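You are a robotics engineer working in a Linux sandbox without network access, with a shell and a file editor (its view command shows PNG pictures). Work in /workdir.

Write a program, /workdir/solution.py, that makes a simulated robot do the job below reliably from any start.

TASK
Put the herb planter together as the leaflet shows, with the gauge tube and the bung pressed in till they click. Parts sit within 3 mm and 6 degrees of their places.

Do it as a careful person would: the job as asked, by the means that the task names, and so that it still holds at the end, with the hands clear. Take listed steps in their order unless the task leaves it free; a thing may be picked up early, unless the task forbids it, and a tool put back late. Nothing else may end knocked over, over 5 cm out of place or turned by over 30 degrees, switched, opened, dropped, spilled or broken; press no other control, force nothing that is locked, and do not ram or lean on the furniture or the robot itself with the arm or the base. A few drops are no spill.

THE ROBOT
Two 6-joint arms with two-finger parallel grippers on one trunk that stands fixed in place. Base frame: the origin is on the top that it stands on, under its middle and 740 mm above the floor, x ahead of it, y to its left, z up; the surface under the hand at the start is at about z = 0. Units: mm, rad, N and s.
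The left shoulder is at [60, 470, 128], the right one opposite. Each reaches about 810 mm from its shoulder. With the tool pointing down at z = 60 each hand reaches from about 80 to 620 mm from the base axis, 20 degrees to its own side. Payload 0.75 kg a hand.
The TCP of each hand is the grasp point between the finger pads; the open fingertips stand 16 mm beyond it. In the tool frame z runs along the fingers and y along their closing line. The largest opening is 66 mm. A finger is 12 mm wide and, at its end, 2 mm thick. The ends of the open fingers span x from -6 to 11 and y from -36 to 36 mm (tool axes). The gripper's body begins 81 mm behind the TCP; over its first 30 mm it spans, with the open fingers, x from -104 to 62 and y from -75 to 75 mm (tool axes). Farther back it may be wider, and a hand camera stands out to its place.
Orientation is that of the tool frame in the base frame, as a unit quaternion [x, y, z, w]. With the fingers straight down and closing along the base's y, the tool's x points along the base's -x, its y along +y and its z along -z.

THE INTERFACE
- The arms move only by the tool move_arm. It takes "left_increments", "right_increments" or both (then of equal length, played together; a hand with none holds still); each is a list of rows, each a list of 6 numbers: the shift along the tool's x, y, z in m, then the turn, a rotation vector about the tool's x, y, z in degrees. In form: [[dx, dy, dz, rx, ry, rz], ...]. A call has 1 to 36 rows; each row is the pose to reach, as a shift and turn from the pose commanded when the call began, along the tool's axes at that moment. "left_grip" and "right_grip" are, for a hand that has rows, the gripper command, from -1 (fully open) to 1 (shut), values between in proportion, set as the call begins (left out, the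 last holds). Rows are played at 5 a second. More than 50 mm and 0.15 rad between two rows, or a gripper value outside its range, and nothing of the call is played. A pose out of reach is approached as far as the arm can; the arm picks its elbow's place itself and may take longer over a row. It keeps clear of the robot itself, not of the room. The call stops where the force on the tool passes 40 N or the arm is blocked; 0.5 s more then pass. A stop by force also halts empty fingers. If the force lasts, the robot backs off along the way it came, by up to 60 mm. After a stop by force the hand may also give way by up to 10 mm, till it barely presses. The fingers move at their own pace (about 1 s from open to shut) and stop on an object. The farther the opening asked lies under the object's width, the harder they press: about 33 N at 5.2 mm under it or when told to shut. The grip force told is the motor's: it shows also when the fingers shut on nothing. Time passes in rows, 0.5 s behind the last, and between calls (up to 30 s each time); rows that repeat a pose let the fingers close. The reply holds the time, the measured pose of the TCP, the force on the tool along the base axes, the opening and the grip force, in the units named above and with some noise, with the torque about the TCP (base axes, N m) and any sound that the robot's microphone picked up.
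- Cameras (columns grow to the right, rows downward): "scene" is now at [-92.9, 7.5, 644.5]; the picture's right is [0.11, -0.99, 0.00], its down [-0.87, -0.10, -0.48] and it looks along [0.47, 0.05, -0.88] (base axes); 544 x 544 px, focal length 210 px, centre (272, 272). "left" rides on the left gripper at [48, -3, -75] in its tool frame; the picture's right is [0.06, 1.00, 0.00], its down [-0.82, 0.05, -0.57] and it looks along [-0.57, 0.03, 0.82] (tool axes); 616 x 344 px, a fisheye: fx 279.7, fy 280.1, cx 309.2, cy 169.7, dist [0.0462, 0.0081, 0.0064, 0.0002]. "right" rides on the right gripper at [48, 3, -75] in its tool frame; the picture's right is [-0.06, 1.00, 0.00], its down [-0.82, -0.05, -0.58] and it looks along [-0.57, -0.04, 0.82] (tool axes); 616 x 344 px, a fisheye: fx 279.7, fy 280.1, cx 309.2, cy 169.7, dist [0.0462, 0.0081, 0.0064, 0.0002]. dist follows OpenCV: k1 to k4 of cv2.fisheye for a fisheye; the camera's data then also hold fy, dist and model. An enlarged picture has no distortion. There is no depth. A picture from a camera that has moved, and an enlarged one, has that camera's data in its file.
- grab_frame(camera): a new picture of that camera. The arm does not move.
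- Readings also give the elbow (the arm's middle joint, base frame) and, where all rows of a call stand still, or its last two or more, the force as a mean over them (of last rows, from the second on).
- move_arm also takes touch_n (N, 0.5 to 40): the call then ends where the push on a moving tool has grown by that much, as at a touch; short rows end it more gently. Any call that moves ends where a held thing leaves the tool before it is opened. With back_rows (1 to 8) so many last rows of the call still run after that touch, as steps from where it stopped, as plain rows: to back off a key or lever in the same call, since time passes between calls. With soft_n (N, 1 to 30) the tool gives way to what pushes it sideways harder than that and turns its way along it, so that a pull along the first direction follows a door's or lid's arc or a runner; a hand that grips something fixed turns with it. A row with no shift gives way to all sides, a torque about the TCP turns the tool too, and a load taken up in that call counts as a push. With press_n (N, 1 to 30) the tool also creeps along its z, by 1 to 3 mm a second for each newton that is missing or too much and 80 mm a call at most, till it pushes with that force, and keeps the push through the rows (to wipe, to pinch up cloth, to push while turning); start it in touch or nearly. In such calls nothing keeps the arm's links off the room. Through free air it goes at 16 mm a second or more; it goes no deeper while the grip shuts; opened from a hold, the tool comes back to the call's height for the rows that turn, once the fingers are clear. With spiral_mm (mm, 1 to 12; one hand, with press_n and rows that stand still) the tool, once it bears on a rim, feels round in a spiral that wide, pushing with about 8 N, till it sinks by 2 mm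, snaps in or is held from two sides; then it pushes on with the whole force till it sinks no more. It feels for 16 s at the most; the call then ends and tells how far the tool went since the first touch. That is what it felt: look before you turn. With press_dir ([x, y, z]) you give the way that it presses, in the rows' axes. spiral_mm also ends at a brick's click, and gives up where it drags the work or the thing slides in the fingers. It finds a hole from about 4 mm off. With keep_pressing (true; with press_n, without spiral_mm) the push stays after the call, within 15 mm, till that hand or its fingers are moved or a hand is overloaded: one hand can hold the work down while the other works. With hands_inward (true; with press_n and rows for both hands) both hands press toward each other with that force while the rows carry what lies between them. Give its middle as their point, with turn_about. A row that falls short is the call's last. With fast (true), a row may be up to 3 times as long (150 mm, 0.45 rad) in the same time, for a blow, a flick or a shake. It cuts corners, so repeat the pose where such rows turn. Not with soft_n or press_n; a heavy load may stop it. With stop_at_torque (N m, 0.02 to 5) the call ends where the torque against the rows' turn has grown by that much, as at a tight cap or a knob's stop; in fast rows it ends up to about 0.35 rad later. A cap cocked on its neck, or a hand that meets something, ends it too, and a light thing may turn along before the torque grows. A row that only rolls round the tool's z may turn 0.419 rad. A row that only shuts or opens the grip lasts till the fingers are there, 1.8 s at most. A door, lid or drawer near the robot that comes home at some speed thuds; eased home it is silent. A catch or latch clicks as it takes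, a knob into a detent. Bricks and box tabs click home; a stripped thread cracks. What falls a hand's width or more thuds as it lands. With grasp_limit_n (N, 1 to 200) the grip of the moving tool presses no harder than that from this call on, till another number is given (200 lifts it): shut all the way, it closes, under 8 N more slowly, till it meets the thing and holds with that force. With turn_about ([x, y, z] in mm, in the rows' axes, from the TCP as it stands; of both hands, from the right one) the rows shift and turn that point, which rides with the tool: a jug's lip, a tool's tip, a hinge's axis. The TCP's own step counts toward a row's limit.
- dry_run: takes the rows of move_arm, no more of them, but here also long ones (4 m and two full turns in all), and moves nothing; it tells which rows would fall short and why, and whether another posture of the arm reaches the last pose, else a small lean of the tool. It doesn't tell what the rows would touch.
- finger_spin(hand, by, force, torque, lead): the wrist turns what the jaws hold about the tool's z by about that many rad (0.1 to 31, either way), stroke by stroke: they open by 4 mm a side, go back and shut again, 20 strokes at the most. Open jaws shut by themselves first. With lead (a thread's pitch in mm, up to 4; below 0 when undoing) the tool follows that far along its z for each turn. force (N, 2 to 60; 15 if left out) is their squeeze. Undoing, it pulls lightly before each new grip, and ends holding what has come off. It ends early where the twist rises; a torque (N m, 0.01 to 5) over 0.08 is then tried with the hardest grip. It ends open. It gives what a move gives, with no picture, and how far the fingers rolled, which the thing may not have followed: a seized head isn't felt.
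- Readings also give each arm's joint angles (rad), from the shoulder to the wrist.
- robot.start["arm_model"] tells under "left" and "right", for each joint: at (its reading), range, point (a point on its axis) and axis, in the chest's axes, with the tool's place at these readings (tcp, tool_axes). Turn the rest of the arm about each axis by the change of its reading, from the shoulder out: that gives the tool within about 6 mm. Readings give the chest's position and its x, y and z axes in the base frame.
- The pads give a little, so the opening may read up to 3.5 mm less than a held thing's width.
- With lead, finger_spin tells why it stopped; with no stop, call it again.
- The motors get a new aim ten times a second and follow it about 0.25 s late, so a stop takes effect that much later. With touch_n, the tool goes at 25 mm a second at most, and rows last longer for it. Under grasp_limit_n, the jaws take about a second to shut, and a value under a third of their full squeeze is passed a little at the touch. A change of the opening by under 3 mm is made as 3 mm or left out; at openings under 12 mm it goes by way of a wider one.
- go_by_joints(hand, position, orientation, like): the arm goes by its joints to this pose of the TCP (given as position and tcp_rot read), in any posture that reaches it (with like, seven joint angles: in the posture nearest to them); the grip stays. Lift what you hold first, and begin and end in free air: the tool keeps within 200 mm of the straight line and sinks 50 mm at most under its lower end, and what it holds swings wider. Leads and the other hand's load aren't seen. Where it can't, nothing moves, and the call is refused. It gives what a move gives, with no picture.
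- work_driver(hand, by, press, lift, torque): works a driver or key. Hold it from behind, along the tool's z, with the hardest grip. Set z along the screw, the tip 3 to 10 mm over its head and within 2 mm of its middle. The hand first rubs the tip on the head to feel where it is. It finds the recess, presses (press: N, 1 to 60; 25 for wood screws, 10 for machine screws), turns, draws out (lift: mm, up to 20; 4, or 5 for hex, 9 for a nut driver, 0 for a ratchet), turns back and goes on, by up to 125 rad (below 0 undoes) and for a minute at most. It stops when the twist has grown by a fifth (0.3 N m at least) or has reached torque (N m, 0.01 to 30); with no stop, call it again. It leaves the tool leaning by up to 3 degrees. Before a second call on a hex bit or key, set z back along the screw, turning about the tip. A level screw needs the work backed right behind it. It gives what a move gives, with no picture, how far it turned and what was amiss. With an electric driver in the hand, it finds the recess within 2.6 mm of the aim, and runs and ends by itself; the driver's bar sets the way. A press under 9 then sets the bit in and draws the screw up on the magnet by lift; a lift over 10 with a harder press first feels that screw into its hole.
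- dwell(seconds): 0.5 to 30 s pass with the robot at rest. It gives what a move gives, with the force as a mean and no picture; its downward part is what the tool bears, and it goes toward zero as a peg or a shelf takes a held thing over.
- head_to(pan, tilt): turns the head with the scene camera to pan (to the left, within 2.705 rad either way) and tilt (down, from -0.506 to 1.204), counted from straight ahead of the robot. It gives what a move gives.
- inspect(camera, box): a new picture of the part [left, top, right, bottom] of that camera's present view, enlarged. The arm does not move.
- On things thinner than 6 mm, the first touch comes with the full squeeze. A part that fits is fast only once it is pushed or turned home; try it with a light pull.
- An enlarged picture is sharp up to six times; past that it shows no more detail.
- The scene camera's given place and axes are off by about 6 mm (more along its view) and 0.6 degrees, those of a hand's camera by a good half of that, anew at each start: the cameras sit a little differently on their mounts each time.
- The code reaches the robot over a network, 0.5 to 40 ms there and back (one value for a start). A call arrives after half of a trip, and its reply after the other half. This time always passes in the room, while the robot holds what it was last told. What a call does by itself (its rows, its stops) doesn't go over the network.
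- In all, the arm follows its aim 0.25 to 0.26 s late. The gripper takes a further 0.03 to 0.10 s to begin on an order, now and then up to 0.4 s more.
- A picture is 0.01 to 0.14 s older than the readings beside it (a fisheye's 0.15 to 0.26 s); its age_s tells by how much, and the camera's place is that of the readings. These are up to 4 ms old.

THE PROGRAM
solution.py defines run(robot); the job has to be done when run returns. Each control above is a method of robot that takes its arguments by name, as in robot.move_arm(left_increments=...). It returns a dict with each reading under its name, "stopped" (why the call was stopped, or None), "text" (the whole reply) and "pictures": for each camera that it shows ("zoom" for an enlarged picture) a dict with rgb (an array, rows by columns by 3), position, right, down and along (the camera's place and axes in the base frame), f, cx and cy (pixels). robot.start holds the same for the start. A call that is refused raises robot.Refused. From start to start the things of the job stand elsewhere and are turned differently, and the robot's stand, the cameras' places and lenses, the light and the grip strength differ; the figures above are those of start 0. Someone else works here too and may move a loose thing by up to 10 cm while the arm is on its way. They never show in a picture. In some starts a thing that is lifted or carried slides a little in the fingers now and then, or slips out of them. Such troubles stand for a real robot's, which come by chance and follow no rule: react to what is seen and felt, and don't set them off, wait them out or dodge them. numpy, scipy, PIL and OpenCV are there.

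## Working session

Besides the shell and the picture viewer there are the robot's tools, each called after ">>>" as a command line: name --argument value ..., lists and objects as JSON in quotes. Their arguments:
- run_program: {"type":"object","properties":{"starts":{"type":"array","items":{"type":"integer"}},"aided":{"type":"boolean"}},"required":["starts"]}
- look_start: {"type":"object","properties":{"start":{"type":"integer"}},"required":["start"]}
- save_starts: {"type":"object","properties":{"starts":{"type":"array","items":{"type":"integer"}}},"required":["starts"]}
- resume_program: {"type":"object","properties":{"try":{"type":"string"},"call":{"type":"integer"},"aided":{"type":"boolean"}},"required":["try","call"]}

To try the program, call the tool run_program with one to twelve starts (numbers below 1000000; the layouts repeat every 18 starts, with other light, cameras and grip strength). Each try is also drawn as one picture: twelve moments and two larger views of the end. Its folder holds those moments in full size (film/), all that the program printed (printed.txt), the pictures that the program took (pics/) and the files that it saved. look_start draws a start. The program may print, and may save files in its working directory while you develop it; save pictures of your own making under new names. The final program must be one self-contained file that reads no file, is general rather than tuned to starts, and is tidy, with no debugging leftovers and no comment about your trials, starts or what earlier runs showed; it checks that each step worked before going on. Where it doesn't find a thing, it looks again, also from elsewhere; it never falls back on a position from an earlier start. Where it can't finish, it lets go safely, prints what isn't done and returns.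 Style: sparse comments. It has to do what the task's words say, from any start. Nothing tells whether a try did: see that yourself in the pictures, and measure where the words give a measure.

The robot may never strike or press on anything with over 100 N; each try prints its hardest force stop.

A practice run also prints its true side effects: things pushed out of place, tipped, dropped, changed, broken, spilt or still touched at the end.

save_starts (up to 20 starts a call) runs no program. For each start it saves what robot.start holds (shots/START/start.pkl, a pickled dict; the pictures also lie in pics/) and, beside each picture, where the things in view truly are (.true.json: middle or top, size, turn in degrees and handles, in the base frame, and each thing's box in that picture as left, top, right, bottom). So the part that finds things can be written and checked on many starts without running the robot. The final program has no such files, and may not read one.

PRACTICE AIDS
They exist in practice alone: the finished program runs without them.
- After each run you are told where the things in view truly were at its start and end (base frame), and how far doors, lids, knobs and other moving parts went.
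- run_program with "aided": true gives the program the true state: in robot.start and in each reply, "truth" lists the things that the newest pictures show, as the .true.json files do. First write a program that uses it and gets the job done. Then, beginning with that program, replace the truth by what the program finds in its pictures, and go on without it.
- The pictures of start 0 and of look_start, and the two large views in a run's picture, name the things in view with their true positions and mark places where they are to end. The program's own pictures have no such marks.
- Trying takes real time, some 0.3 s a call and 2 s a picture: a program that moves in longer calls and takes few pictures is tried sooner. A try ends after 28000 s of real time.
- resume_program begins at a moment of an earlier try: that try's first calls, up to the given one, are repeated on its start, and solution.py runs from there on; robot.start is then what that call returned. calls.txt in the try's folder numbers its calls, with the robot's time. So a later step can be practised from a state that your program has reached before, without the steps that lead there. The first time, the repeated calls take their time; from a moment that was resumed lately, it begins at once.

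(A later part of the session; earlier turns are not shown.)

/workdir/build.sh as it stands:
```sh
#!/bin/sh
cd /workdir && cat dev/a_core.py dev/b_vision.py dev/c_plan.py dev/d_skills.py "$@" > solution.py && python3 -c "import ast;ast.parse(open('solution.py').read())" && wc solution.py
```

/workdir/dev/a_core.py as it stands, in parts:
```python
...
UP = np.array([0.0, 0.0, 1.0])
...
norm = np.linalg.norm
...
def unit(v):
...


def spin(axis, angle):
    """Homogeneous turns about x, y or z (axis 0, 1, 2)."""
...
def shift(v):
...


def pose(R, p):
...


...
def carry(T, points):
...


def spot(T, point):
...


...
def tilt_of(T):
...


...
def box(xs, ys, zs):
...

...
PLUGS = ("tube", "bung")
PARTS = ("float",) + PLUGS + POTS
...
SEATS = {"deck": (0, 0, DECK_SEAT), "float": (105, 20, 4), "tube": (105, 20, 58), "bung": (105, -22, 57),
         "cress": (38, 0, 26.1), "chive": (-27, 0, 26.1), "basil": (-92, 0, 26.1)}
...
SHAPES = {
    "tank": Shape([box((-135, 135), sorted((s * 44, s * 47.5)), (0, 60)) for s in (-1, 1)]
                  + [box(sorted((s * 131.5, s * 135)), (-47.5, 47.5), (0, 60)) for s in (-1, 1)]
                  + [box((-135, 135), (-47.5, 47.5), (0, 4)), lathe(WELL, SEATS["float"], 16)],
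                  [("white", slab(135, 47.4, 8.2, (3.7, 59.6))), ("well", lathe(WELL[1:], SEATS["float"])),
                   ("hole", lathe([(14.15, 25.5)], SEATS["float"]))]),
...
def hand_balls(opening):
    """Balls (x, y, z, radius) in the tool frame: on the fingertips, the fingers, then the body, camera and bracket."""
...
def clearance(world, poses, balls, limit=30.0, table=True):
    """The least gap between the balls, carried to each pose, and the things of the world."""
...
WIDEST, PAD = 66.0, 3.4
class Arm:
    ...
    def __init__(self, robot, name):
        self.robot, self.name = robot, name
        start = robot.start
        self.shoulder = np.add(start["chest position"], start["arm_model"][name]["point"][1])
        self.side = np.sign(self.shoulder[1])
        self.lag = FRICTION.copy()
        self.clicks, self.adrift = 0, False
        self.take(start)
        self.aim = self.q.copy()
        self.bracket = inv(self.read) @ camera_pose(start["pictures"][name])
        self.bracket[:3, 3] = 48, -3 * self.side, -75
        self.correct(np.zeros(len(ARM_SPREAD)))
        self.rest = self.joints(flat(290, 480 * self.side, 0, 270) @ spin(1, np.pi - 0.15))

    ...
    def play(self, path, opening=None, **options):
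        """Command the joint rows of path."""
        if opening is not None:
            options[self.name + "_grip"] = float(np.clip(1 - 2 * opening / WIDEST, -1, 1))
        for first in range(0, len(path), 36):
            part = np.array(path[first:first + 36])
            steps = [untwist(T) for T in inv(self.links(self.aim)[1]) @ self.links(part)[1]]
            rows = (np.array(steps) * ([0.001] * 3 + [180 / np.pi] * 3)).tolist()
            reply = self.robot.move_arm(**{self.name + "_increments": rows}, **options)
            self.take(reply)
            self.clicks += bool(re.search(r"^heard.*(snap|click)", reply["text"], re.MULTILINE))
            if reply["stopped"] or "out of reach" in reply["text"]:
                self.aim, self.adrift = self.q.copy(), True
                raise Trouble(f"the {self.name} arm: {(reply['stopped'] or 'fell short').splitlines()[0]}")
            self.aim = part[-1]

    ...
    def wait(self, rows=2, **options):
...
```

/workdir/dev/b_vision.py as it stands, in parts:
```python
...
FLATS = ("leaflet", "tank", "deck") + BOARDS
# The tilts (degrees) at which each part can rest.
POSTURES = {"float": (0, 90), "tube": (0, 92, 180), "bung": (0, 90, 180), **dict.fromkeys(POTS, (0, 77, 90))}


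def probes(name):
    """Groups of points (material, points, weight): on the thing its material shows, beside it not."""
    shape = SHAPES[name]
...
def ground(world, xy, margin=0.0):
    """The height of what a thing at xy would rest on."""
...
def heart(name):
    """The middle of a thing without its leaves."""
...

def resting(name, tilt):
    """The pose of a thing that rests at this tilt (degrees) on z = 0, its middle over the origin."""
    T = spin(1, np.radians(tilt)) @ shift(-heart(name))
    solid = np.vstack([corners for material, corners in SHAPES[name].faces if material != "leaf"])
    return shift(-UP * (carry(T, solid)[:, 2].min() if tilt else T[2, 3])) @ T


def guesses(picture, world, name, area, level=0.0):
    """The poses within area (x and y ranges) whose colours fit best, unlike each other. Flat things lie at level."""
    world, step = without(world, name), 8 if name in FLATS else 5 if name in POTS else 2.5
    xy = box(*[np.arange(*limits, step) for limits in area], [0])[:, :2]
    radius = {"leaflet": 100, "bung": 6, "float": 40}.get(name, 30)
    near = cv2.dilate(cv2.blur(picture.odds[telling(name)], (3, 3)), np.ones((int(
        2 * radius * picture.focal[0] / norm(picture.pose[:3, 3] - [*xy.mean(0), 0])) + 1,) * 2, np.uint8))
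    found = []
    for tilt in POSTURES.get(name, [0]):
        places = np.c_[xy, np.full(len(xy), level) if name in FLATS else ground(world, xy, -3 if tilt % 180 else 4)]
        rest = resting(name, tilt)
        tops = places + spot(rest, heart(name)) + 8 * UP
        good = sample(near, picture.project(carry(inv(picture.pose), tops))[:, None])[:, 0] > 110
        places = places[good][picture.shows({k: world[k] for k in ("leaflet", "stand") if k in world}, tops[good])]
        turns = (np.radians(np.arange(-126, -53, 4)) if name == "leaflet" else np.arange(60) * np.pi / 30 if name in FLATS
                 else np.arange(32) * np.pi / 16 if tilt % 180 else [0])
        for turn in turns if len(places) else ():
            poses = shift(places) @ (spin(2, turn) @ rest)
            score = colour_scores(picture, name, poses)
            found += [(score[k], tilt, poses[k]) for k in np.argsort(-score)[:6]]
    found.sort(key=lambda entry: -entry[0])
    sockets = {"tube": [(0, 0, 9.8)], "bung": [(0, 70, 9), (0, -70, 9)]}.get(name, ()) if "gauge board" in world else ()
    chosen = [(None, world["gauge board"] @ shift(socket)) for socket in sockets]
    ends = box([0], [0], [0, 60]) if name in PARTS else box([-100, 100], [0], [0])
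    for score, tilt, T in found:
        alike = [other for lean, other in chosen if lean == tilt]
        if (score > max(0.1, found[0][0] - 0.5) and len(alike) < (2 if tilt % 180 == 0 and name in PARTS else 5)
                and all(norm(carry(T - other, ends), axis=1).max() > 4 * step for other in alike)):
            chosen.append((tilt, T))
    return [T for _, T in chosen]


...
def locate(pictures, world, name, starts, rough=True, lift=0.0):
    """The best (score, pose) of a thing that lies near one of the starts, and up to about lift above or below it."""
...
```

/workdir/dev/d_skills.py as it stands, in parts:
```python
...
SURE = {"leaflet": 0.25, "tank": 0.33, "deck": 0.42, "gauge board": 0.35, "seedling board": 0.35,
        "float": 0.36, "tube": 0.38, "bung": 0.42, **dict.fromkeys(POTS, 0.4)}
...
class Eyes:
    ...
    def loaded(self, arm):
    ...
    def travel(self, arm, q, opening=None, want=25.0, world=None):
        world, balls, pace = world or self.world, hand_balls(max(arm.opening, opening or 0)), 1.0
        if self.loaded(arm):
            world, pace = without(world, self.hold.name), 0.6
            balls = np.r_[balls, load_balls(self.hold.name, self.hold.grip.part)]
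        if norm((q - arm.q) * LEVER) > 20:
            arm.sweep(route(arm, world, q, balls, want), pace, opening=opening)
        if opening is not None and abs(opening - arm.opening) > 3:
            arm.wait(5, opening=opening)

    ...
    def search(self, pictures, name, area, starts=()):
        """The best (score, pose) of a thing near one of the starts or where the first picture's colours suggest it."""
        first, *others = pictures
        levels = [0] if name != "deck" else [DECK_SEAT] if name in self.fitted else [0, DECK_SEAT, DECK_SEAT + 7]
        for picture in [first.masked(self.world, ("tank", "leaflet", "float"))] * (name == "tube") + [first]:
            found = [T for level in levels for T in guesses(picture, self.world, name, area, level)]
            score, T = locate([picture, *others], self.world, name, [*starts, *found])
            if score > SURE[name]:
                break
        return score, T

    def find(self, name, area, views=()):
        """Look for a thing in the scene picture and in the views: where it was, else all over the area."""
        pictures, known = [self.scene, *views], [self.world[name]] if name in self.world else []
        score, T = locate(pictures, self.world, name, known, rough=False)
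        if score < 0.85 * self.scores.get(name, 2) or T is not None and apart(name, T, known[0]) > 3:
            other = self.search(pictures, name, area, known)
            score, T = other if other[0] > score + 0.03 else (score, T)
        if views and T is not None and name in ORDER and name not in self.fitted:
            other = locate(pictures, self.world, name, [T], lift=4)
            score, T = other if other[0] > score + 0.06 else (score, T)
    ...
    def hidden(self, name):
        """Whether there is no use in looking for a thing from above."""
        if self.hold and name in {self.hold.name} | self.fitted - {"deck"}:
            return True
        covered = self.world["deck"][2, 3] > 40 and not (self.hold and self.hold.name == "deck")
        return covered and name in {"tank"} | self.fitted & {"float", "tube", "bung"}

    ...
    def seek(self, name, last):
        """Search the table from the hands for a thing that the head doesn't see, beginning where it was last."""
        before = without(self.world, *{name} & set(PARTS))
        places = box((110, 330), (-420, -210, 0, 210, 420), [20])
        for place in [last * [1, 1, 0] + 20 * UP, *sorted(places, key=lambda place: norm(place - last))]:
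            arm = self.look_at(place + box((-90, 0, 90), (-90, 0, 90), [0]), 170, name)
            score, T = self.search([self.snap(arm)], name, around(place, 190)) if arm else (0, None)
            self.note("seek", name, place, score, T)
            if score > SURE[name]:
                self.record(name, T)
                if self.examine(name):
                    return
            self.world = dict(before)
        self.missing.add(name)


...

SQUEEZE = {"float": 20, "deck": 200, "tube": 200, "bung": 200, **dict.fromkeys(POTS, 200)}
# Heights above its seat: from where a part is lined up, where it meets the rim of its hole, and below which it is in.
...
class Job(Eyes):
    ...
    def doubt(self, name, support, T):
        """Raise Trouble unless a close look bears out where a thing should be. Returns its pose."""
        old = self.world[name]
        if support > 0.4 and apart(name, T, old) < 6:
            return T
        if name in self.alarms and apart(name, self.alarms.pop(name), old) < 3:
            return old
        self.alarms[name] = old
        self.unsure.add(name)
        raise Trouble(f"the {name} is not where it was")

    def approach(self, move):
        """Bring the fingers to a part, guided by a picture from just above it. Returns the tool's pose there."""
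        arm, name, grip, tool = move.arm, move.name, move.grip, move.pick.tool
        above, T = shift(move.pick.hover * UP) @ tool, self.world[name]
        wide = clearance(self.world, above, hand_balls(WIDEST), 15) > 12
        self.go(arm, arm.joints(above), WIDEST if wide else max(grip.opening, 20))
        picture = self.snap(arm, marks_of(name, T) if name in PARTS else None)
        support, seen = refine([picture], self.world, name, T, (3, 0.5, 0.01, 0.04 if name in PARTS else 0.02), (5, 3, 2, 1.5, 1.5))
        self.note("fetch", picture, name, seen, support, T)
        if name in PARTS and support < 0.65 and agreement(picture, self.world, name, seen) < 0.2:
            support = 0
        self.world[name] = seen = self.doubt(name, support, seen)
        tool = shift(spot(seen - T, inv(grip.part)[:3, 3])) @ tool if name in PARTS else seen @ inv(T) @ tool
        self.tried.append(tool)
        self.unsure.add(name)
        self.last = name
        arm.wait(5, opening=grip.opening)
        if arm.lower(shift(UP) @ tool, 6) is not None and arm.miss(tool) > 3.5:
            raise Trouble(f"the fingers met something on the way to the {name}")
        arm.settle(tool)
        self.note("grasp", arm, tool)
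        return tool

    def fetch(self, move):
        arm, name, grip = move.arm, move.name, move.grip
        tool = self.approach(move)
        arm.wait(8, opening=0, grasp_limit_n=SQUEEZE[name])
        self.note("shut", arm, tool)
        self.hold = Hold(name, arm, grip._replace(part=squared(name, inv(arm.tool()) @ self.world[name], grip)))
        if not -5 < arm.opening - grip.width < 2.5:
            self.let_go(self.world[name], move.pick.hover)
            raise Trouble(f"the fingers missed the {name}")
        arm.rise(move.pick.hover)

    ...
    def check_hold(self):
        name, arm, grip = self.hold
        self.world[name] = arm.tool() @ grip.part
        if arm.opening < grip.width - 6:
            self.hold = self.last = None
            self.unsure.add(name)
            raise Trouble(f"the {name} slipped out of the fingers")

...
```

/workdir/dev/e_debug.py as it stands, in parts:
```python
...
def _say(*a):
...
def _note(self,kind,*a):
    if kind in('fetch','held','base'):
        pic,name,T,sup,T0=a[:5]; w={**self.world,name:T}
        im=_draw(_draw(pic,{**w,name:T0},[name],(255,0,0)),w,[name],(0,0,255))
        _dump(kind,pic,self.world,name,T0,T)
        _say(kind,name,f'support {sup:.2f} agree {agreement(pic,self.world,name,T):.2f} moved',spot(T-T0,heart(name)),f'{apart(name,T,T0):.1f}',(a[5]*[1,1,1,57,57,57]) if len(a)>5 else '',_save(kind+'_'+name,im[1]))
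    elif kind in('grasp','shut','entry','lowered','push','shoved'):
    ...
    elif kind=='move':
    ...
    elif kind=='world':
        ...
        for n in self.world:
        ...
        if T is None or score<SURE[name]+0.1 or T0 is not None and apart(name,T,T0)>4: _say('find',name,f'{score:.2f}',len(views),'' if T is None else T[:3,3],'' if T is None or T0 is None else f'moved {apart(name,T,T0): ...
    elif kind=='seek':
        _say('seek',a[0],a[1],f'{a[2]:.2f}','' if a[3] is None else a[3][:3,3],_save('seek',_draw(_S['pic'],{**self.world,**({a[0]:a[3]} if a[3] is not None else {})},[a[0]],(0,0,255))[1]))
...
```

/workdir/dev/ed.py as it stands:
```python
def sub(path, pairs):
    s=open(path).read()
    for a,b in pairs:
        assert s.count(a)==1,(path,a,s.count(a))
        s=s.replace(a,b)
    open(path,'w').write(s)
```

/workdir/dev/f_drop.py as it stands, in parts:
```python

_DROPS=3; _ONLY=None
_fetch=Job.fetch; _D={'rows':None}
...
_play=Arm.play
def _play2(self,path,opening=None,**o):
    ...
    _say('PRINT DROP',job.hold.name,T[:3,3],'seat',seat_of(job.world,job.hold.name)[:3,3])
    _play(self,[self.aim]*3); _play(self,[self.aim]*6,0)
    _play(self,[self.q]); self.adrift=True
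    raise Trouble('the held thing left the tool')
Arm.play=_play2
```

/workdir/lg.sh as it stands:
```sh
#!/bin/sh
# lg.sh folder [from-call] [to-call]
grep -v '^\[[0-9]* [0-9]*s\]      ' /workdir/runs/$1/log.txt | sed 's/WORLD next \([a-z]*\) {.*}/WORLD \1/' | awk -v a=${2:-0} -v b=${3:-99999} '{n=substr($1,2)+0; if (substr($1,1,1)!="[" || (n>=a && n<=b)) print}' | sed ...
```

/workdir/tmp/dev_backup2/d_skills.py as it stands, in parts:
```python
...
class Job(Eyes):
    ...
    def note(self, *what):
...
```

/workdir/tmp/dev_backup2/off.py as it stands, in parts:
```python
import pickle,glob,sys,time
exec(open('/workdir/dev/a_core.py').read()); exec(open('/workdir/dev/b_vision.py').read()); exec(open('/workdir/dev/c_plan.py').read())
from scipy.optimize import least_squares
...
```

```bash
cd /workdir; mkdir -p bak; cp -r dev bak/dev_ctx5; cat > tmp/e1.py <<'EOF'
import sys; sys.path.insert(0,'dev')
from ed import sub
sub('dev/a_core.py',[
("self.clicks, self.adrift = 0, False","self.clicks, self.adrift, self.emptied = 0, False, False"),
("""                self.aim, self.adrift = self.q.copy(), True
""","""                self.aim, self.adrift, self.emptied = self.q.copy(), True, "left the tool" in reply["text"]
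"""),
])
sub('dev/b_vision.py',[
("""# The tilts (degrees) at which each part can rest.
POSTURES = {"float": (0, 90), "tube": (0, 92, 180), "bung": (0, 90, 180), **dict.fromkeys(POTS, (0, 77, 90))}
""","""# The tilts (degrees) at which each part can rest.
POSTURES = {"float": (0, 90), "tube": (0, 92, 180), "bung": (0, 90, 180), **dict.fromkeys(POTS, (0, 77, 90))}
# The tilts, and their axes, at which a thing may lean on another.
LEANS = {"deck": ((-13, 1), (13, 1), (-30, 0), (30, 0), (-55, 0), (55, 0)),
         **dict.fromkeys(PARTS, [(tilt, 1) for tilt in (22, 45, 68, 112, 135)])}
"""),
('''def resting(name, tilt):
    """The pose of a thing that rests at this tilt (degrees) on z = 0, its middle over the origin."""
    T = spin(1, np.radians(tilt)) @ shift(-heart(name))
    solid = np.vstack([corners for material, corners in SHAPES[name].faces if material != "leaf"])
    return shift(-UP * (carry(T, solid)[:, 2].min() if tilt else T[2, 3])) @ T


def guesses(picture, world, name, area, level=0.0):
''','''def resting(name, tilt, axis=1):
    """The pose of a thing that rests at this tilt (degrees) on z = 0, its middle over the origin."""
    T = spin(axis, np.radians(tilt)) @ shift(-heart(name))
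    solid = np.vstack([corners for material, corners in SHAPES[name].faces if material != "leaf"])
    return shift(-UP * (carry(T, solid)[:, 2].min() if tilt else T[2, 3])) @ T


def sockets(world, name):
    """The poses at which a part stands sunk in the gauge board, the tank or the deck."""
    places = {"tube": [("gauge board", (0, 0, 9.8))], "bung": [("gauge board", (0, y, 9)) for y in (-70, 70)],
              "float": [("tank", SEATS["float"])]}.get(name, [])
    places += [("deck", np.subtract(SEATS[hole], SEATS["deck"]) + 2 * UP * (name in PLUGS))
               for hole in (POTS if name in POTS else {name} & set(PLUGS))]
    return [T for T in (world[base] @ shift(place) for base, place in places if base in world) if T[2, 3] > 0]


def guesses(picture, world, name, area, level=0.0, leaning=False):
'''),
("""    for tilt in POSTURES.get(name, [0]):
        places = np.c_[xy, np.full(len(xy), level) if name in FLATS else ground(world, xy, -3 if tilt % 180 else 4)]
        rest = resting(name, tilt)
""","""    for tilt, axis in LEANS[name] if leaning else product(POSTURES.get(name, [0]), [1]):
        places = np.c_[xy, np.full(len(xy), level) if name in FLATS else ground(world, xy, -3 if tilt % 180 else 4)]
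        rest = resting(name, tilt, axis)
"""),
("""    sockets = {"tube": [(0, 0, 9.8)], "bung": [(0, 70, 9), (0, -70, 9)]}.get(name, ()) if "gauge board" in world else ()
    chosen = [(None, world["gauge board"] @ shift(socket)) for socket in sockets]
    ends = box([0], [0], [0, 60]) if name in PARTS else box([-100, 100], [0], [0])
    for score, tilt, T in found:
        alike = [other for lean, other in chosen if lean == tilt]
        if (score > max(0.1, found[0][0] - 0.5) and len(alike) < (2 if tilt % 180 == 0 and name in PARTS else 5)
                and all(norm(carry(T - other, ends), axis=1).max() > 4 * step for other in alike)):
            chosen.append((tilt, T))
    return [T for _, T in chosen]
""","""    chosen, ends = [], box([0], [0], [0, 60]) if name in PARTS else box([-100, 100], [0], [0])
    for score, tilt, T in found:
        alike = [other for lean, other in chosen if lean == tilt]
        most = 3 if leaning else 2 if tilt % 180 == 0 and name in PARTS else 5
        if (score > max(0.1, found[0][0] - 0.5) and len(alike) < most
                and all(norm(carry(T - other, ends), axis=1).max() > 4 * step for other in alike)):
            chosen.append((tilt, T))
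    return [T for _, T in chosen] + sockets(world, name) * (not leaning)
"""),
])
EOF
python3 tmp/e1.py; cat dev/off.py; cat dev/dump.py
```

```text
import pickle,glob,sys,time
exec(open('/workdir/dev/a_core.py').read()); exec(open('/workdir/dev/b_vision.py').read()); exec(open('/workdir/dev/c_plan.py').read())
from scipy.optimize import least_squares
np.set_printoptions(precision=2,suppress=True,linewidth=200)
NAMES={'planter tank':'tank','planter deck':'deck','basil seedling':'basil','chive seedling':'chive','cress seedling':'cress','level float':'float','gauge tube':'tube','filler bung':'bung','planter leaflet':'leaflet','gauge board':'gauge board','seedling board':'seedling board'}
def load(n):
    d=pickle.load(open(sorted(glob.glob(f'/workdir/runs/0[01][019]_start{n}/data.pkl'))[-1],'rb'))
    for e in d:
        for p in e.get('pics',[])+([e['pic']] if 'pic' in e else []): p['rgb']=cv2.imdecode(p['rgb'],1)
    tr={}
    for e in d:
        for t in e.get('truth',[]): tr.setdefault(NAMES[t['name']],t)
    for f in glob.glob(f'/workdir/shots/{n%18}/pics/*scene.true.json'):
        import json
        j=json.load(open(f)); j=j if isinstance(j,list) else j.get('things',j.get('truth'))
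        for t in j:
            if t['name'] in NAMES: tr.setdefault(NAMES[t['name']],t)
    return d,tr
def truepose(n,t,flip=False):
    c=np.array(t['centre'],float); h=SHAPES[n].high[2]
    if t['tilt']<30: return flat(c[0],c[1],np.radians(t['yaw']),round(t['foot_top_z'][0]))
    return shift(c)@spin(2,np.radians(t['yaw']+(90 if flip else -90)))@spin(1,np.radians(t['tilt']))@shift([0,0,-h/2])
def draw(pic,world,names=None,sc=1,camera=None,col=(0,0,255)):
    im=cv2.resize(np.ascontiguousarray(pic.rgb[...,::-1].astype(np.uint8)),None,fx=sc,fy=sc,interpolation=cv2.INTER_CUBIC)
    C=pic.pose if camera is None else camera
    for n in names or world:
        if not SHAPES[n].faces: continue
        T=inv(C)@world[n]; P=outline(SHAPES[n],inv(T)[:3,3],2.5)[0]; P=P[pic.shows(world,carry(world[n],P),C)]
        for u in pic.project(carry(T,P)): cv2.circle(im,tuple(np.round(((u+0.5)*sc-0.5)*8).astype(int).tolist()),int(4*sc),col,-1,cv2.LINE_AA,3)
    return im
def grid(ims,cols,out,size=None):
    if size: ims=[cv2.resize(i,size,interpolation=cv2.INTER_AREA) for i in ims]
    H=max(i.shape[0] for i in ims); W=max(i.shape[1] for i in ims)
    ims=[np.pad(i,((0,H-i.shape[0]),(0,W-i.shape[1]),(0,0))) for i in ims]
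    while len(ims)%cols: ims.append(ims[0]*0)
    cv2.imwrite(out,np.vstack([np.hstack(ims[i:i+cols]) for i in range(0,len(ims),cols)]))
class R0: pass
def arms_of(n):
    r=R0(); r.start=pickle.load(open(f'/workdir/shots/{n%18}/start.pkl','rb')); A={k:Arm(r,k) for k in('left','right')}
    for a in A.values(): a.shoulder=np.array([60,470*a.side,128.])
    return A
def nominal(a,e):
    M=inv(a.links(e['q'])[1])@camera_pose(e['pic']); M[:3,3]=48,-3*a.side,-75; return M
def views(n):
    "scene picture and all hand pictures with their calibrated poses"
    d,tr=load(n); A=arms_of(n); cal=pickle.load(open('/workdir/tmp/cal1.pkl','rb')); B=pickle.load(open('/workdir/tmp/ba18.pkl' if n<27 else '/workdir/tmp/ba27.pkl','rb'))[n]
    p=d[0]['pics']; data=stitch(p[0],p[1:3]); sc=Picture(data,B['scene'],{'stand':np.eye(4)}); V=iter(B['views']); out=[]
    for e in d[1:]:
        if e['kind'] in('survey','jaws'): continue
        a=A[e['arm']]; x=cal[n,e['arm']]; M=nominal(a,e)@twist(x[:6]); y=x[12:]
        P=shift(y[:3]+a.shoulder)@twist([0,0,0,y[3],y[4],0])@shift(-a.shoulder)@a.links(e['q']+x[6:12])[1]@M
        if e['kind']=='calib': P=next(V)['pose']
        j=(inv(M),66); pic=Picture(e['pic'],P,B['world'],out[-1].mat if out else MAT,j); pic.kind=e['kind']; pic.arm=e['arm']; out.append(pic)
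    return sc,out,dict(B['world']),tr
exec(open('/workdir/dev/off.py').read())
def dumps(run,kinds=None):
    with open(f'/workdir/runs/{run}/dump.pkl','rb') as f:
        while True:
            try: d=pickle.load(f)
            except EOFError: return
            if kinds is None or d['kind'] in kinds: d['run']=run; yield d
def pic_of(d):
    data=dict(d['data']); data['rgb']=cv2.imdecode(data['rgb'],1)
    return Picture(data,d['pose'],d['world'],d['mat'],d['jaws'])
```

```bash
cd /workdir; cat > tmp/e2.py <<'EOF'
import sys; sys.path.insert(0,'dev')
from ed import sub
sub('dev/d_skills.py',[
("""            if score > SURE[name]:
                break
        return score, T

    def find(""","""            if score > SURE[name]:
                break
        if name in LEANS and name not in self.fitted and score < SURE[name] + 0.13 * len(others):
            merit, leaning = locate([first], self.world, name, guesses(first, self.world, name, area, leaning=True), lift=6)
            if others and merit:
                ray = unit(first.pose[:3, 3] - spot(leaning, heart(name)))
                merit, leaning = locate(pictures, self.world, name, shift(np.outer(range(-40, 41, 8), ray)) @ leaning, lift=6)
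            self.note("leaning", name, merit, leaning, score)
            if merit > score + 0.08:
                return merit, leaning
        return score, T

    def find("""),
("""covered = self.world["deck"][2, 3] > 40 and""","""covered = self.world["deck"][2, 3] > 10 and"""),
("""        places = box((110, 330), (-420, -210, 0, 210, 420), [20])
""","""        places = box((90, 270, 450), (-420, -210, 0, 210, 420), [20])
"""),
("""SQUEEZE = {"float": 20, "deck": 200, "tube": 200, "bung": 200, **dict.fromkeys(POTS, 200)}""",
 """SQUEEZE = {"float": 20, "deck": 200, "tube": 200, "bung": 200, **dict.fromkeys(POTS, 25)}"""),
("""        wide = clearance(self.world, above, hand_balls(WIDEST), 15) > 12
""","""        self.tried.append(tool)
        wide = clearance(self.world, above, hand_balls(WIDEST), 15) > 12
"""),
("""        self.tried.append(tool)
        self.unsure.add(name)
        self.last = name
""","""        self.unsure.add(name)
        self.last = name
"""),
("""        if arm.opening < grip.width - 6:
            self.hold = self.last = None
            self.unsure.add(name)
""","""        if arm.emptied or arm.opening < grip.width - 6:
            self.hold = self.last = None
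            self.unsure.add(name)
            arm.emptied = False
            arm.wait(5, opening=grip.opening)
"""),
("""                if self.loaded(arm):
                    arm.wait(4)
                    self.check_hold()
""","""                if self.loaded(arm):
                    self.check_hold()
                    arm.wait(4)
                    self.check_hold()
"""),
])
sub('dev/e_debug.py',[
("""    elif kind=='seek':""","""    elif kind=='leaning':
        _say('leaning',a[0],f'{a[1]:.2f} against {a[3]:.2f}','' if a[2] is None else f'{a[2][:3,3]} tilt {float(tilt_of(a[2])):.0f}')
    elif kind=='seek':"""),
])
sub('dev/f_drop.py',[
("""    _play(self,[self.aim]*3); _play(self,[self.aim]*6,0)
    _play(self,[self.q]); self.adrift=True
""","""    _play(self,[self.aim]*2); _play(self,[self.aim]*2,0)
    _play(self,[self.q]); self.adrift=self.emptied=True
"""),
("_DROPS=3; _ONLY=None","_DROPS=3; _ONLY=['deck','float','chive']"),
])
EOF
python3 tmp/e2.py; ./build.sh dev/e_debug.py dev/f_drop.py
```

```text
 1856 11659 95950 solution.py
```

```bash
cd /workdir; cat > tmp/e3.py <<'EOF'
import sys; sys.path.insert(0,'dev')
from ed import sub
sub('dev/a_core.py',[
("""                self.aim, self.adrift, self.emptied = self.q.copy(), True, "left the tool" in reply["text"]
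""","""                self.aim, self.adrift = self.q.copy(), True
                self.emptied |= "left the tool" in reply["text"]
"""),
])
sub('dev/d_skills.py',[
("""            arm.emptied = False
            arm.wait(5, opening=grip.opening)
""","""            arm.wait(5, opening=grip.opening)
"""),
("""        tool = self.approach(move)
        arm.wait(8, opening=0""","""        tool, arm.emptied = self.approach(move), False
        arm.wait(8, opening=0"""),
])
EOF
python3 tmp/e3.py; ./build.sh dev/e_debug.py dev/f_drop.py
```

```text
 1856 11659 95955 solution.py
```

>>> run_program --starts '[55,56,58,41,42,45]' --aided true

```text
start 55: the program ran to its end; ended at 951 s after 712 calls; force stops 0; side effects: none; picture: runs/021_start55/film.png
truly, at the start (base frame, mm): planter tank middle [159.0, 28.0, 30.0], turned -71.0 degrees; planter deck middle [319.0, 21.0, 7.0], turned -89.0 degrees; basil seedling middle [227.0, 255.0, 62.0], turned -15.0 degrees; chive seedling middle [324.0, 210.0, 62.0], turned 85.0 degrees; cress seedling middle [31.0, 255.0, 27.0], turned -103.0 degrees; level float middle [221.0, -126.0, 45.0], turned -36.0 degrees; gauge tube middle [281.0, -277.0, 13.0], turned -118.0 degrees; filler bung middle [297.0, -131.0, 13.0], turned -3.0 degrees; planter leaflet middle [505.0, 60.0, 133.0], turned -89.0 degrees; gauge board middle [235.0, -195.0, 9.0], turned -90.0 degrees; seedling board middle [235.0, 240.0, 9.0], turned -90.0 degrees
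truly, at the end (base frame, mm): planter tank middle [154.0, 25.0, 30.0], turned -72.0 degrees; planter deck middle [155.0, 25.0, 60.0], turned -72.0 degrees; basil seedling middle [127.0, 112.0, 70.0], turned -85.0 degrees; chive seedling middle [146.0, 50.0, 70.0], turned 168.0 degrees; cress seedling middle [166.0, -12.0, 70.0], turned 164.0 degrees; level float middle [205.0, -69.0, 49.0], turned 66.0 degrees; gauge tube middle [206.0, -69.0, 91.0], turned -47.0 degrees; filler bung middle [165.0, -82.0, 69.0], turned 64.0 degrees; seedling board middle [235.0, 240.0, 9.0], turned -90.0 degrees; gauge board middle [235.0, -195.0, 9.0], turned -90.0 degrees
the held thing left the tool
the held thing left the tool
the held thing left the tool
the planter is put together

start 56: the program ran to its end; ended at 941 s after 717 calls; force stops 0; side effects: none; picture: runs/021_start56/film.png
truly, at the start (base frame, mm): planter tank middle [193.0, -22.0, 30.0], turned -72.0 degrees; planter deck middle [360.0, -30.0, 7.0], turned -90.0 degrees; basil seedling middle [241.0, 300.0, 27.0], turned -22.0 degrees; chive seedling middle [343.0, 155.0, 62.0], turned -163.0 degrees; cress seedling middle [209.0, 187.0, 62.0], turned -92.0 degrees; level float middle [460.0, -253.0, 12.0], turned 92.0 degrees; gauge tube middle [285.0, -245.0, 43.0], turned -90.0 degrees; filler bung middle [319.0, -180.0, 12.0], turned 175.0 degrees; gauge board middle [285.0, -245.0, 9.0], turned -90.0 degrees; seedling board middle [292.0, 185.0, 9.0], turned -92.0 degrees; planter leaflet middle [558.0, 32.0, 133.0], turned -93.0 degrees
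truly, at the end (base frame, mm): planter tank middle [196.0, -22.0, 30.0], turned -73.0 degrees; planter deck middle [197.0, -22.0, 60.0], turned -73.0 degrees; basil seedling middle [171.0, 65.0, 70.0], turned -178.0 degrees; chive seedling middle [190.0, 4.0, 70.0], turned -99.0 degrees; cress seedling middle [208.0, -59.0, 70.0], turned 63.0 degrees; level float middle [246.0, -116.0, 49.0], turned 59.0 degrees; gauge tube middle [247.0, -117.0, 91.0], turned -1.0 degrees; filler bung middle [207.0, -129.0, 69.0], turned 166.0 degrees; gauge board middle [285.0, -245.0, 9.0], turned -90.0 degrees; seedling board middle [292.0, 185.0, 9.0], turned -92.0 degrees
the held thing left the tool
the held thing left the tool
the planter is put together

start 58: the program ran to its end; ended at 1038 s after 806 calls; force stops 0; side effects: none; picture: runs/021_start58/film.png
truly, at the start (base frame, mm): planter tank middle [113.0, 70.0, 30.0], turned -89.0 degrees; planter deck middle [260.0, 70.0, 7.0], turned -90.0 degrees; basil seedling middle [177.0, 325.0, 62.0], turned 14.0 degrees; chive seedling middle [262.0, 157.0, 32.0], turned -179.0 degrees; cress seedling middle [286.0, 331.0, 62.0], turned -118.0 degrees; level float middle [305.0, -137.0, 45.0], turned -16.0 degrees; gauge tube middle [214.0, -87.0, 13.0], turned -111.0 degrees; filler bung middle [224.0, -195.0, 12.0], turned 105.0 degrees; seedling board middle [185.0, 290.0, 9.0], turned -90.0 degrees; planter leaflet middle [460.0, 94.0, 133.0], turned -85.0 degrees; gauge board middle [185.0, -145.0, 9.0], turned -90.0 degrees
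truly, at the end (base frame, mm): planter tank middle [113.0, 69.0, 30.0], turned -89.0 degrees; planter deck middle [113.0, 69.0, 60.0], turned -89.0 degrees; basil seedling middle [112.0, 160.0, 70.0], turned -122.0 degrees; chive seedling middle [112.0, 96.0, 70.0], turned 138.0 degrees; cress seedling middle [113.0, 31.0, 70.0], turned -72.0 degrees; level float middle [134.0, -35.0, 49.0], turned -13.0 degrees; gauge tube middle [134.0, -36.0, 91.0], turned 42.0 degrees; filler bung middle [92.0, -36.0, 69.0], turned 42.0 degrees; seedling board middle [185.0, 290.0, 9.0], turned -90.0 degrees; gauge board middle [185.0, -146.0, 9.0], turned -91.0 degrees
the held thing left the tool
the held thing left the tool
the left arm: stopped in row 3 (left hand): the held thing left the tool; the commanded pose is now the measured one
the planter is put together

start 41: the program ran to its end; ended at 869 s after 638 calls; force stops 0; side effects: none; picture: runs/021_start41/film.png
truly, at the start (base frame, mm): planter tank middle [203.0, -17.0, 30.0], turned -82.0 degrees; planter deck middle [346.0, -39.0, 7.0], turned -84.0 degrees; basil seedling middle [317.0, 180.0, 62.0], turned -46.0 degrees; chive seedling middle [395.0, 211.0, 62.0], turned 90.0 degrees; cress seedling middle [236.0, 224.0, 62.0], turned 93.0 degrees; level float middle [380.0, -244.0, 63.0], turned -69.0 degrees; gauge tube middle [224.0, -191.0, 13.0], turned -84.0 degrees; filler bung middle [172.0, -243.0, 12.0], turned 91.0 degrees; seedling board middle [285.0, 190.0, 9.0], turned -90.0 degrees; gauge board middle [295.0, -238.0, 9.0], turned -86.0 degrees; planter leaflet middle [569.0, -41.0, 133.0], turned -92.0 degrees
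truly, at the end (base frame, mm): planter tank middle [203.0, -12.0, 30.0], turned -82.0 degrees; planter deck middle [203.0, -12.0, 60.0], turned -82.0 degrees; basil seedling middle [317.0, 180.0, 62.0], turned -46.0 degrees; chive seedling middle [276.0, 15.0, 27.0], turned -176.0 degrees; cress seedling middle [209.0, -51.0, 70.0], turned 19.0 degrees; level float middle [236.0, -113.0, 49.0], turned -139.0 degrees; gauge tube middle [237.0, -114.0, 91.0], turned -162.0 degrees; filler bung middle [195.0, -119.0, 69.0], turned -51.0 degrees; gauge board middle [298.0, -236.0, 9.0], turned -87.0 degrees; seedling board middle [285.0, 190.0, 9.0], turned -90.0 degrees
the held thing left the tool
the held thing left the tool
the left arm: stopped in row 1 (left hand): the held thing left the tool; the commanded pose is now the measured one
the held thing left the tool
there is no way to move the chive
there is no way to move the chive
there is no way to move the chive
not done: chive, basil

start 42: the program ran to its end; ended at 1041 s after 808 calls; force stops 0; side effects: none; picture: runs/021_start42/film.png
truly, at the start (base frame, mm): planter tank middle [130.0, -85.0, 30.0], turned -93.0 degrees; planter deck middle [257.0, -74.0, 7.0], turned -88.0 degrees; basil seedling middle [149.0, 103.0, 62.0], turned 110.0 degrees; chive seedling middle [268.0, 140.0, 62.0], turned -90.0 degrees; cress seedling middle [94.0, 230.0, 27.0], turned -41.0 degrees; level float middle [265.0, -201.0, 16.0], turned -138.0 degrees; gauge tube middle [185.0, -295.0, 43.0], turned -90.0 degrees; filler bung middle [58.0, -306.0, 13.0], turned 94.0 degrees; planter leaflet middle [434.0, -67.0, 133.0], turned -87.0 degrees; seedling board middle [185.0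, 140.0, 9.0], turned -90.0 degrees; gauge board middle [185.0, -295.0, 9.0], turned -90.0 degrees
truly, at the end (base frame, mm): planter tank middle [130.0, -84.0, 30.0], turned -93.0 degrees; planter deck middle [130.0, -84.0, 60.0], turned -93.0 degrees; basil seedling middle [136.0, 7.0, 70.0], turned 88.0 degrees; chive seedling middle [132.0, -57.0, 70.0], turned 42.0 degrees; cress seedling middle [128.0, -123.0, 70.0], turned 113.0 degrees; level float middle [144.0, -190.0, 49.0], turned -150.0 degrees; gauge tube middle [144.0, -190.0, 91.0], turned -160.0 degrees; filler bung middle [102.0, -188.0, 69.0], turned 169.0 degrees; gauge board middle [184.0, -296.0, 9.0], turned -90.0 degrees; seedling board middle [185.0, 140.0, 9.0], turned -90.0 degrees
the held thing left the tool
the held thing left the tool
the bung is not where it was
the bung is not where it was
the held thing left the tool
the planter is put together

start 45: the program ran to its end; ended at 520 s after 342 calls; force stops 0; side effects: none; picture: runs/021_start45/film.png
truly, at the start (base frame, mm): planter tank middle [217.0, -29.0, 30.0], turned -89.0 degrees; planter deck middle [377.0, -31.0, 7.0], turned -89.0 degrees; basil seedling middle [321.0, 156.0, 62.0], turned -20.0 degrees; chive seedling middle [407.0, 312.0, 27.0], turned 71.0 degrees; cress seedling middle [226.0, 171.0, 62.0], turned 53.0 degrees; level float middle [363.0, -157.0, 16.0], turned 3.0 degrees; gauge tube middle [198.0, -180.0, 13.0], turned 91.0 degrees; filler bung middle [215.0, -245.0, 21.0], turned -90.0 degrees; seedling board middle [283.0, 190.0, 9.0], turned -102.0 degrees; gauge board middle [285.0, -245.0, 9.0], turned -90.0 degrees; planter leaflet middle [562.0,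 48.0, 133.0], turned -89.0 degrees
truly, at the end (base frame, mm): planter tank middle [217.0, -29.0, 30.0], turned -89.0 degrees; planter deck middle [216.0, -29.0, 60.0], turned -89.0 degrees; basil seedling middle [321.0, 156.0, 62.0], turned -20.0 degrees; chive seedling middle [407.0, 312.0, 27.0], turned 71.0 degrees; cress seedling middle [226.0, 171.0, 62.0], turned 53.0 degrees; level float middle [238.0, -134.0, 49.0], turned 70.0 degrees; gauge tube middle [198.0, -180.0, 13.0], turned 91.0 degrees; filler bung middle [102.0, -255.0, 12.0], turned -135.0 degrees; gauge board middle [284.0, -246.0, 9.0], turned -89.0 degrees; seedling board middle [283.0, 190.0, 9.0], turned -102.0 degrees
the held thing left the tool
the held thing left the tool
there is no way to move the tube
there is no way to move the tube
there is no way to move the tube
not done: tube, bung, cress, chive, basil
```

```bash
cd /workdir; ./sm.sh 021_start41 021_start45 021_start58 | cut -c1-160; grep -h leaning runs/021*/log.txt | cut -c1-140
```

```text
== 021_start41
[100 196s] PRINT DROP float [ 324.4 -212.9 81. ] seat [ 233.4 -118.8 4. ]
[103 200s] PRINT the held thing left the tool
[267 399s] PRINT DROP deck [200.5 -17.4 64.5] seat [199.9 -17.2 53.1]
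[270 402s] PRINT the held thing left the tool
[513 684s] TEXT stopped in row 1 (left hand): the held thing left the tool; the commanded pose is now the measured one
[513 684s] PRINT the left arm: stopped in row 1 (left hand): the held thing left the tool; the commanded pose is now the measured one
[600 797s] TEXT heard: thud
[600 797s] PRINT DROP chive [307.8 78. 103.7] seat [197.5 15.2 26.1]
[603 802s] PRINT the held thing left the tool
[616 819s] PRINT there is no way to move the chive
[623 835s] PRINT there is no way to move the chive
[630 849s] PRINT there is no way to move the chive
[638 869s] PRINT not done: chive, basil
fi:floa pu:floa fi:floa fi:deck sh:tube pu:tube fi:tube fi:bung fi:cres fi:cres fi:chiv [638 869s] END cpu 123
== 021_start45
[100 206s] PRINT DROP float [ 99.3 -101.6 43. ] seat [ 241.5 -134. 4. ]
[103 209s] PRINT the held thing left the tool
[258 391s] PRINT DROP deck [220.6 -30.2 65.4] seat [219.8 -29.3 53.1]
[261 394s] PRINT the held thing left the tool
[321 468s] PRINT there is no way to move the tube
[327 479s] PRINT there is no way to move the tube
[334 495s] PRINT there is no way to move the tube
[342 520s] PRINT not done: tube, bung, cress, chive, basil
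pu:floa pu:floa fi:floa fi:deck pu:bung [342 520s] END cpu 95
== 021_start58
[95 180s] PRINT DROP float [150.7 -49.6 81. ] seat [135.7 -36.3 4. ]
[98 184s] PRINT the held thing left the tool
[303 439s] PRINT DROP chive [ 150.2 -269.7 -0.4] seat [114.7 95.6 26.1]
[306 442s] PRINT the held thing left the tool
[343 486s] TEXT stopped in row 3 (left hand): the held thing left the tool; the commanded pose is now the measured one
[343 486s] PRINT the left arm: stopped in row 3 (left hand): the held thing left the tool; the commanded pose is now the measured one
[386 536s] base tank support 0.44 agree 0.25 moved [0.5 0.3 0. ] 1.7 d035_base_tank.jpg
fi:floa pu:floa pu:floa fi:floa pu:chiv fi:deck fi:deck pu:tube pu:tube fi:tube fi:bung fi:cres fi:chiv fi:basi [806 1038s] END cpu 135
[61 133s] leaning tube 0.55 against 0.44 [511.9  86.4 -30.2] tilt 46
[74 165s] leaning basil 0.43 against 0.47 [319.5 156.3  15.9] tilt 4
[341 511s] leaning tube 0.42 against 0.48 [502.9  88.4 -14. ] tilt 52
```

```bash
cd /workdir; ./lg.sh 021_start45 0 400 150 | grep -v "err \[" | tail -60; ls runs/021_start45/*.jpg | tail -12; ls runs/021_start41/*.jpg | tail -6
```

```text
[45 95s] calib [90. 82. 82. 94. 90. 81. 88. 91. 80. 86. 90. 86. 79.] 
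 [[ 0.8 -0.4 1.7 0.9 -0.2 0.3 -0.3 1. 0. 0.1 -0.2 1.3 -0.1 -0.3 0.4 -0.1 -0.2]
[49 104s] find tank 0.42 0 [219.5 -29.5 0. ] moved 0.3 tilt 0
[49 104s] find leaflet 0.40 0 [567.9 49.1 0. ] moved 6.6 tilt 0
[49 104s] find tube 0.44 0 [473.8 62.6 14.4] 
[58 129s] find float 0.75 1 [ 368.4 -201.8 12.2] moved 12.9 tilt 84
[61 133s] leaning tube 0.55 against 0.44 [511.9 86.4 -30.2] tilt 46
[61 133s] find tube 0.55 1 [511.9 86.4 -30.2] moved 70.1 tilt 46
[74 165s] leaning basil 0.43 against 0.47 [319.5 156.3 15.9] tilt 4
[74 165s] WORLD float d009_world.jpg
[74 165s] MOVE put float right to [ 90. -105. 0.] tilt 0 cost 9.5 lean -50 open 38.9 hover 40 40 tooltilt 50
[78 180s] fetch float support 0.80 agree 0.90 moved [-0.5 0.7 0. ] 0.9 d010_fetch_float.jpg
[100 206s] PRINT DROP float [ 99.3 -101.6 43. ] seat [ 241.5 -134. 4. ]
[103 209s] PRINT the held thing left the tool
[113 221s] find tank 0.42 0 [219.6 -29.5 0. ] moved 0.3 tilt 0
[113 221s] find float 0.67 0 [ 119. -125.8 11.8] moved 146.0 tilt 90
[116 226s] WORLD float d012_world.jpg
[116 226s] MOVE put float right to [ 90. -135. 0.] tilt 0 cost 5.7 lean 50 open 25.8 hover 40 40 tooltilt 50
[119 236s] fetch float support 0.86 agree 0.91 moved [-1.3 1.9 0.4] 2.4 d013_fetch_float.jpg
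[144 268s] held float support 0.99 agree 0.48 moved [-0.3 -0.2 3.8] 3.9 d014_held_float.jpg
[162 288s] find tank 0.42 0 [219.5 -29.5 0. ] moved 0.3 tilt 0
[162 288s] WORLD float d016_world.jpg
[162 288s] MOVE fit float right to [ 241.5 -134. 4. ] tilt 0 cost 1.5 lean -5 open 25.8 hover 40 80 tooltilt 5
[165 295s] fetch float support 0.82 agree 0.71 moved [ 1.2 0.6 -0.1] 1.5 d017_fetch_float.jpg
[185 317s] held float support 0.94 agree 0.67 moved [-0.4 0.5 -0.3] 1.0 d018_held_float.jpg
[185 317s] base tank support 0.61 agree 0.24 moved [-0.3 -0. -0. ] 0.3 d019_base_tank.jpg
[222 351s] offseat float [0.3 0.3 0.3]
[222 351s] WORLD deck d021_world.jpg
[222 351s] MOVE fit deck right to [219.8 -29.3 53.1] tilt 0 cost 3.8 lean 0 open 38 hover 40 80 tooltilt 0
[225 359s] fetch deck support 0.86 agree 0.40 moved [0.1 0.2 0. ] 0.6 d022_fetch_deck.jpg
[247 381s] held deck support 0.91 agree 0.72 moved [ 0.4 -0. 0.2] 0.5 d023_held_deck.jpg
[250 381s] base tank support 0.77 agree 0.09 moved [-0.5 -0.6 0. ] 0.8 d024_base_tank.jpg
[258 391s] PRINT DROP deck [220.6 -30.2 65.4] seat [219.8 -29.3 53.1]
[261 394s] PRINT the held thing left the tool
[271 406s] find deck 0.79 0 [218.8 -29.7 53.1] moved 10.7 tilt 0
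[274 415s] offseat deck [0.9 0. 0. ]
[274 415s] WORLD tube d026_world.jpg
[274 415s] MOVE put bung right to [ 105. -255. 0.] tilt 0 cost 4.5 lean 0 open 38.8 hover 40 40 tooltilt 0
[277 424s] fetch bung support 0.84 agree 0.90 moved [0.1 0.4 0.4] 0.6 d027_fetch_bung.jpg
[303 450s] held bung support 0.97 agree 0.92 moved [-0. -0.1 0.1] 0.2 d028_held_bung.jpg
[321 468s] WORLD tube d030_world.jpg
[321 468s] PRINT there is no way to move the tube
[327 479s] WORLD tube d032_world.jpg
[327 479s] PRINT there is no way to move the tube
[334 495s] WORLD tube d034_world.jpg
[334 495s] PRINT there is no way to move the tube
[341 511s] leaning tube 0.42 against 0.48 [502.9 88.4 -14. ] tilt 52
[341 511s] find tube 0.47 1 [512.5 83.4 -30.8] moved 2.1 tilt 46
[342 520s] PRINT not done: tube, bung, cress, chive, basil
[342 520s] END cpu 95
runs/021_start45/d024_base_tank.jpg
runs/021_start45/d025_exam_deck.jpg
runs/021_start45/d026_world.jpg
runs/021_start45/d027_fetch_bung.jpg
runs/021_start45/d028_held_bung.jpg
runs/021_start45/d029_exam_bung.jpg
runs/021_start45/d030_world.jpg
runs/021_start45/d031_exam_tube.jpg
runs/021_start45/d032_world.jpg
runs/021_start45/d033_exam_tube.jpg
runs/021_start45/d034_world.jpg
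runs/021_start45/d035_exam_tube.jpg
runs/021_start41/d052_world.jpg
runs/021_start41/d053_exam_chive.jpg
runs/021_start41/d054_world.jpg
runs/021_start41/d055_exam_chive.jpg
runs/021_start41/d056_world.jpg
runs/021_start41/d057_exam_chive.jpg
```

```bash
cd /workdir; ls runs/021_start45/*.jpg | head -10; python3 mont.py tmp/m.png 2 1.0 runs/021_start45/d009_world.jpg runs/021_start45/d031_exam_tube.jpg runs/021_start41/d052_world.jpg runs/021_start41/d053_exam_chive.jpg
```

```text
runs/021_start45/d001_exam_deck.jpg
runs/021_start45/d002_exam_tank.jpg
runs/021_start45/d003_exam_float.jpg
runs/021_start45/d004_exam_tube.jpg
runs/021_start45/d005_exam_bung.jpg
runs/021_start45/d006_exam_cress.jpg
runs/021_start45/d007_exam_chive.jpg
runs/021_start45/d008_exam_basil.jpg
runs/021_start45/d009_world.jpg
runs/021_start45/d010_fetch_float.jpg
```

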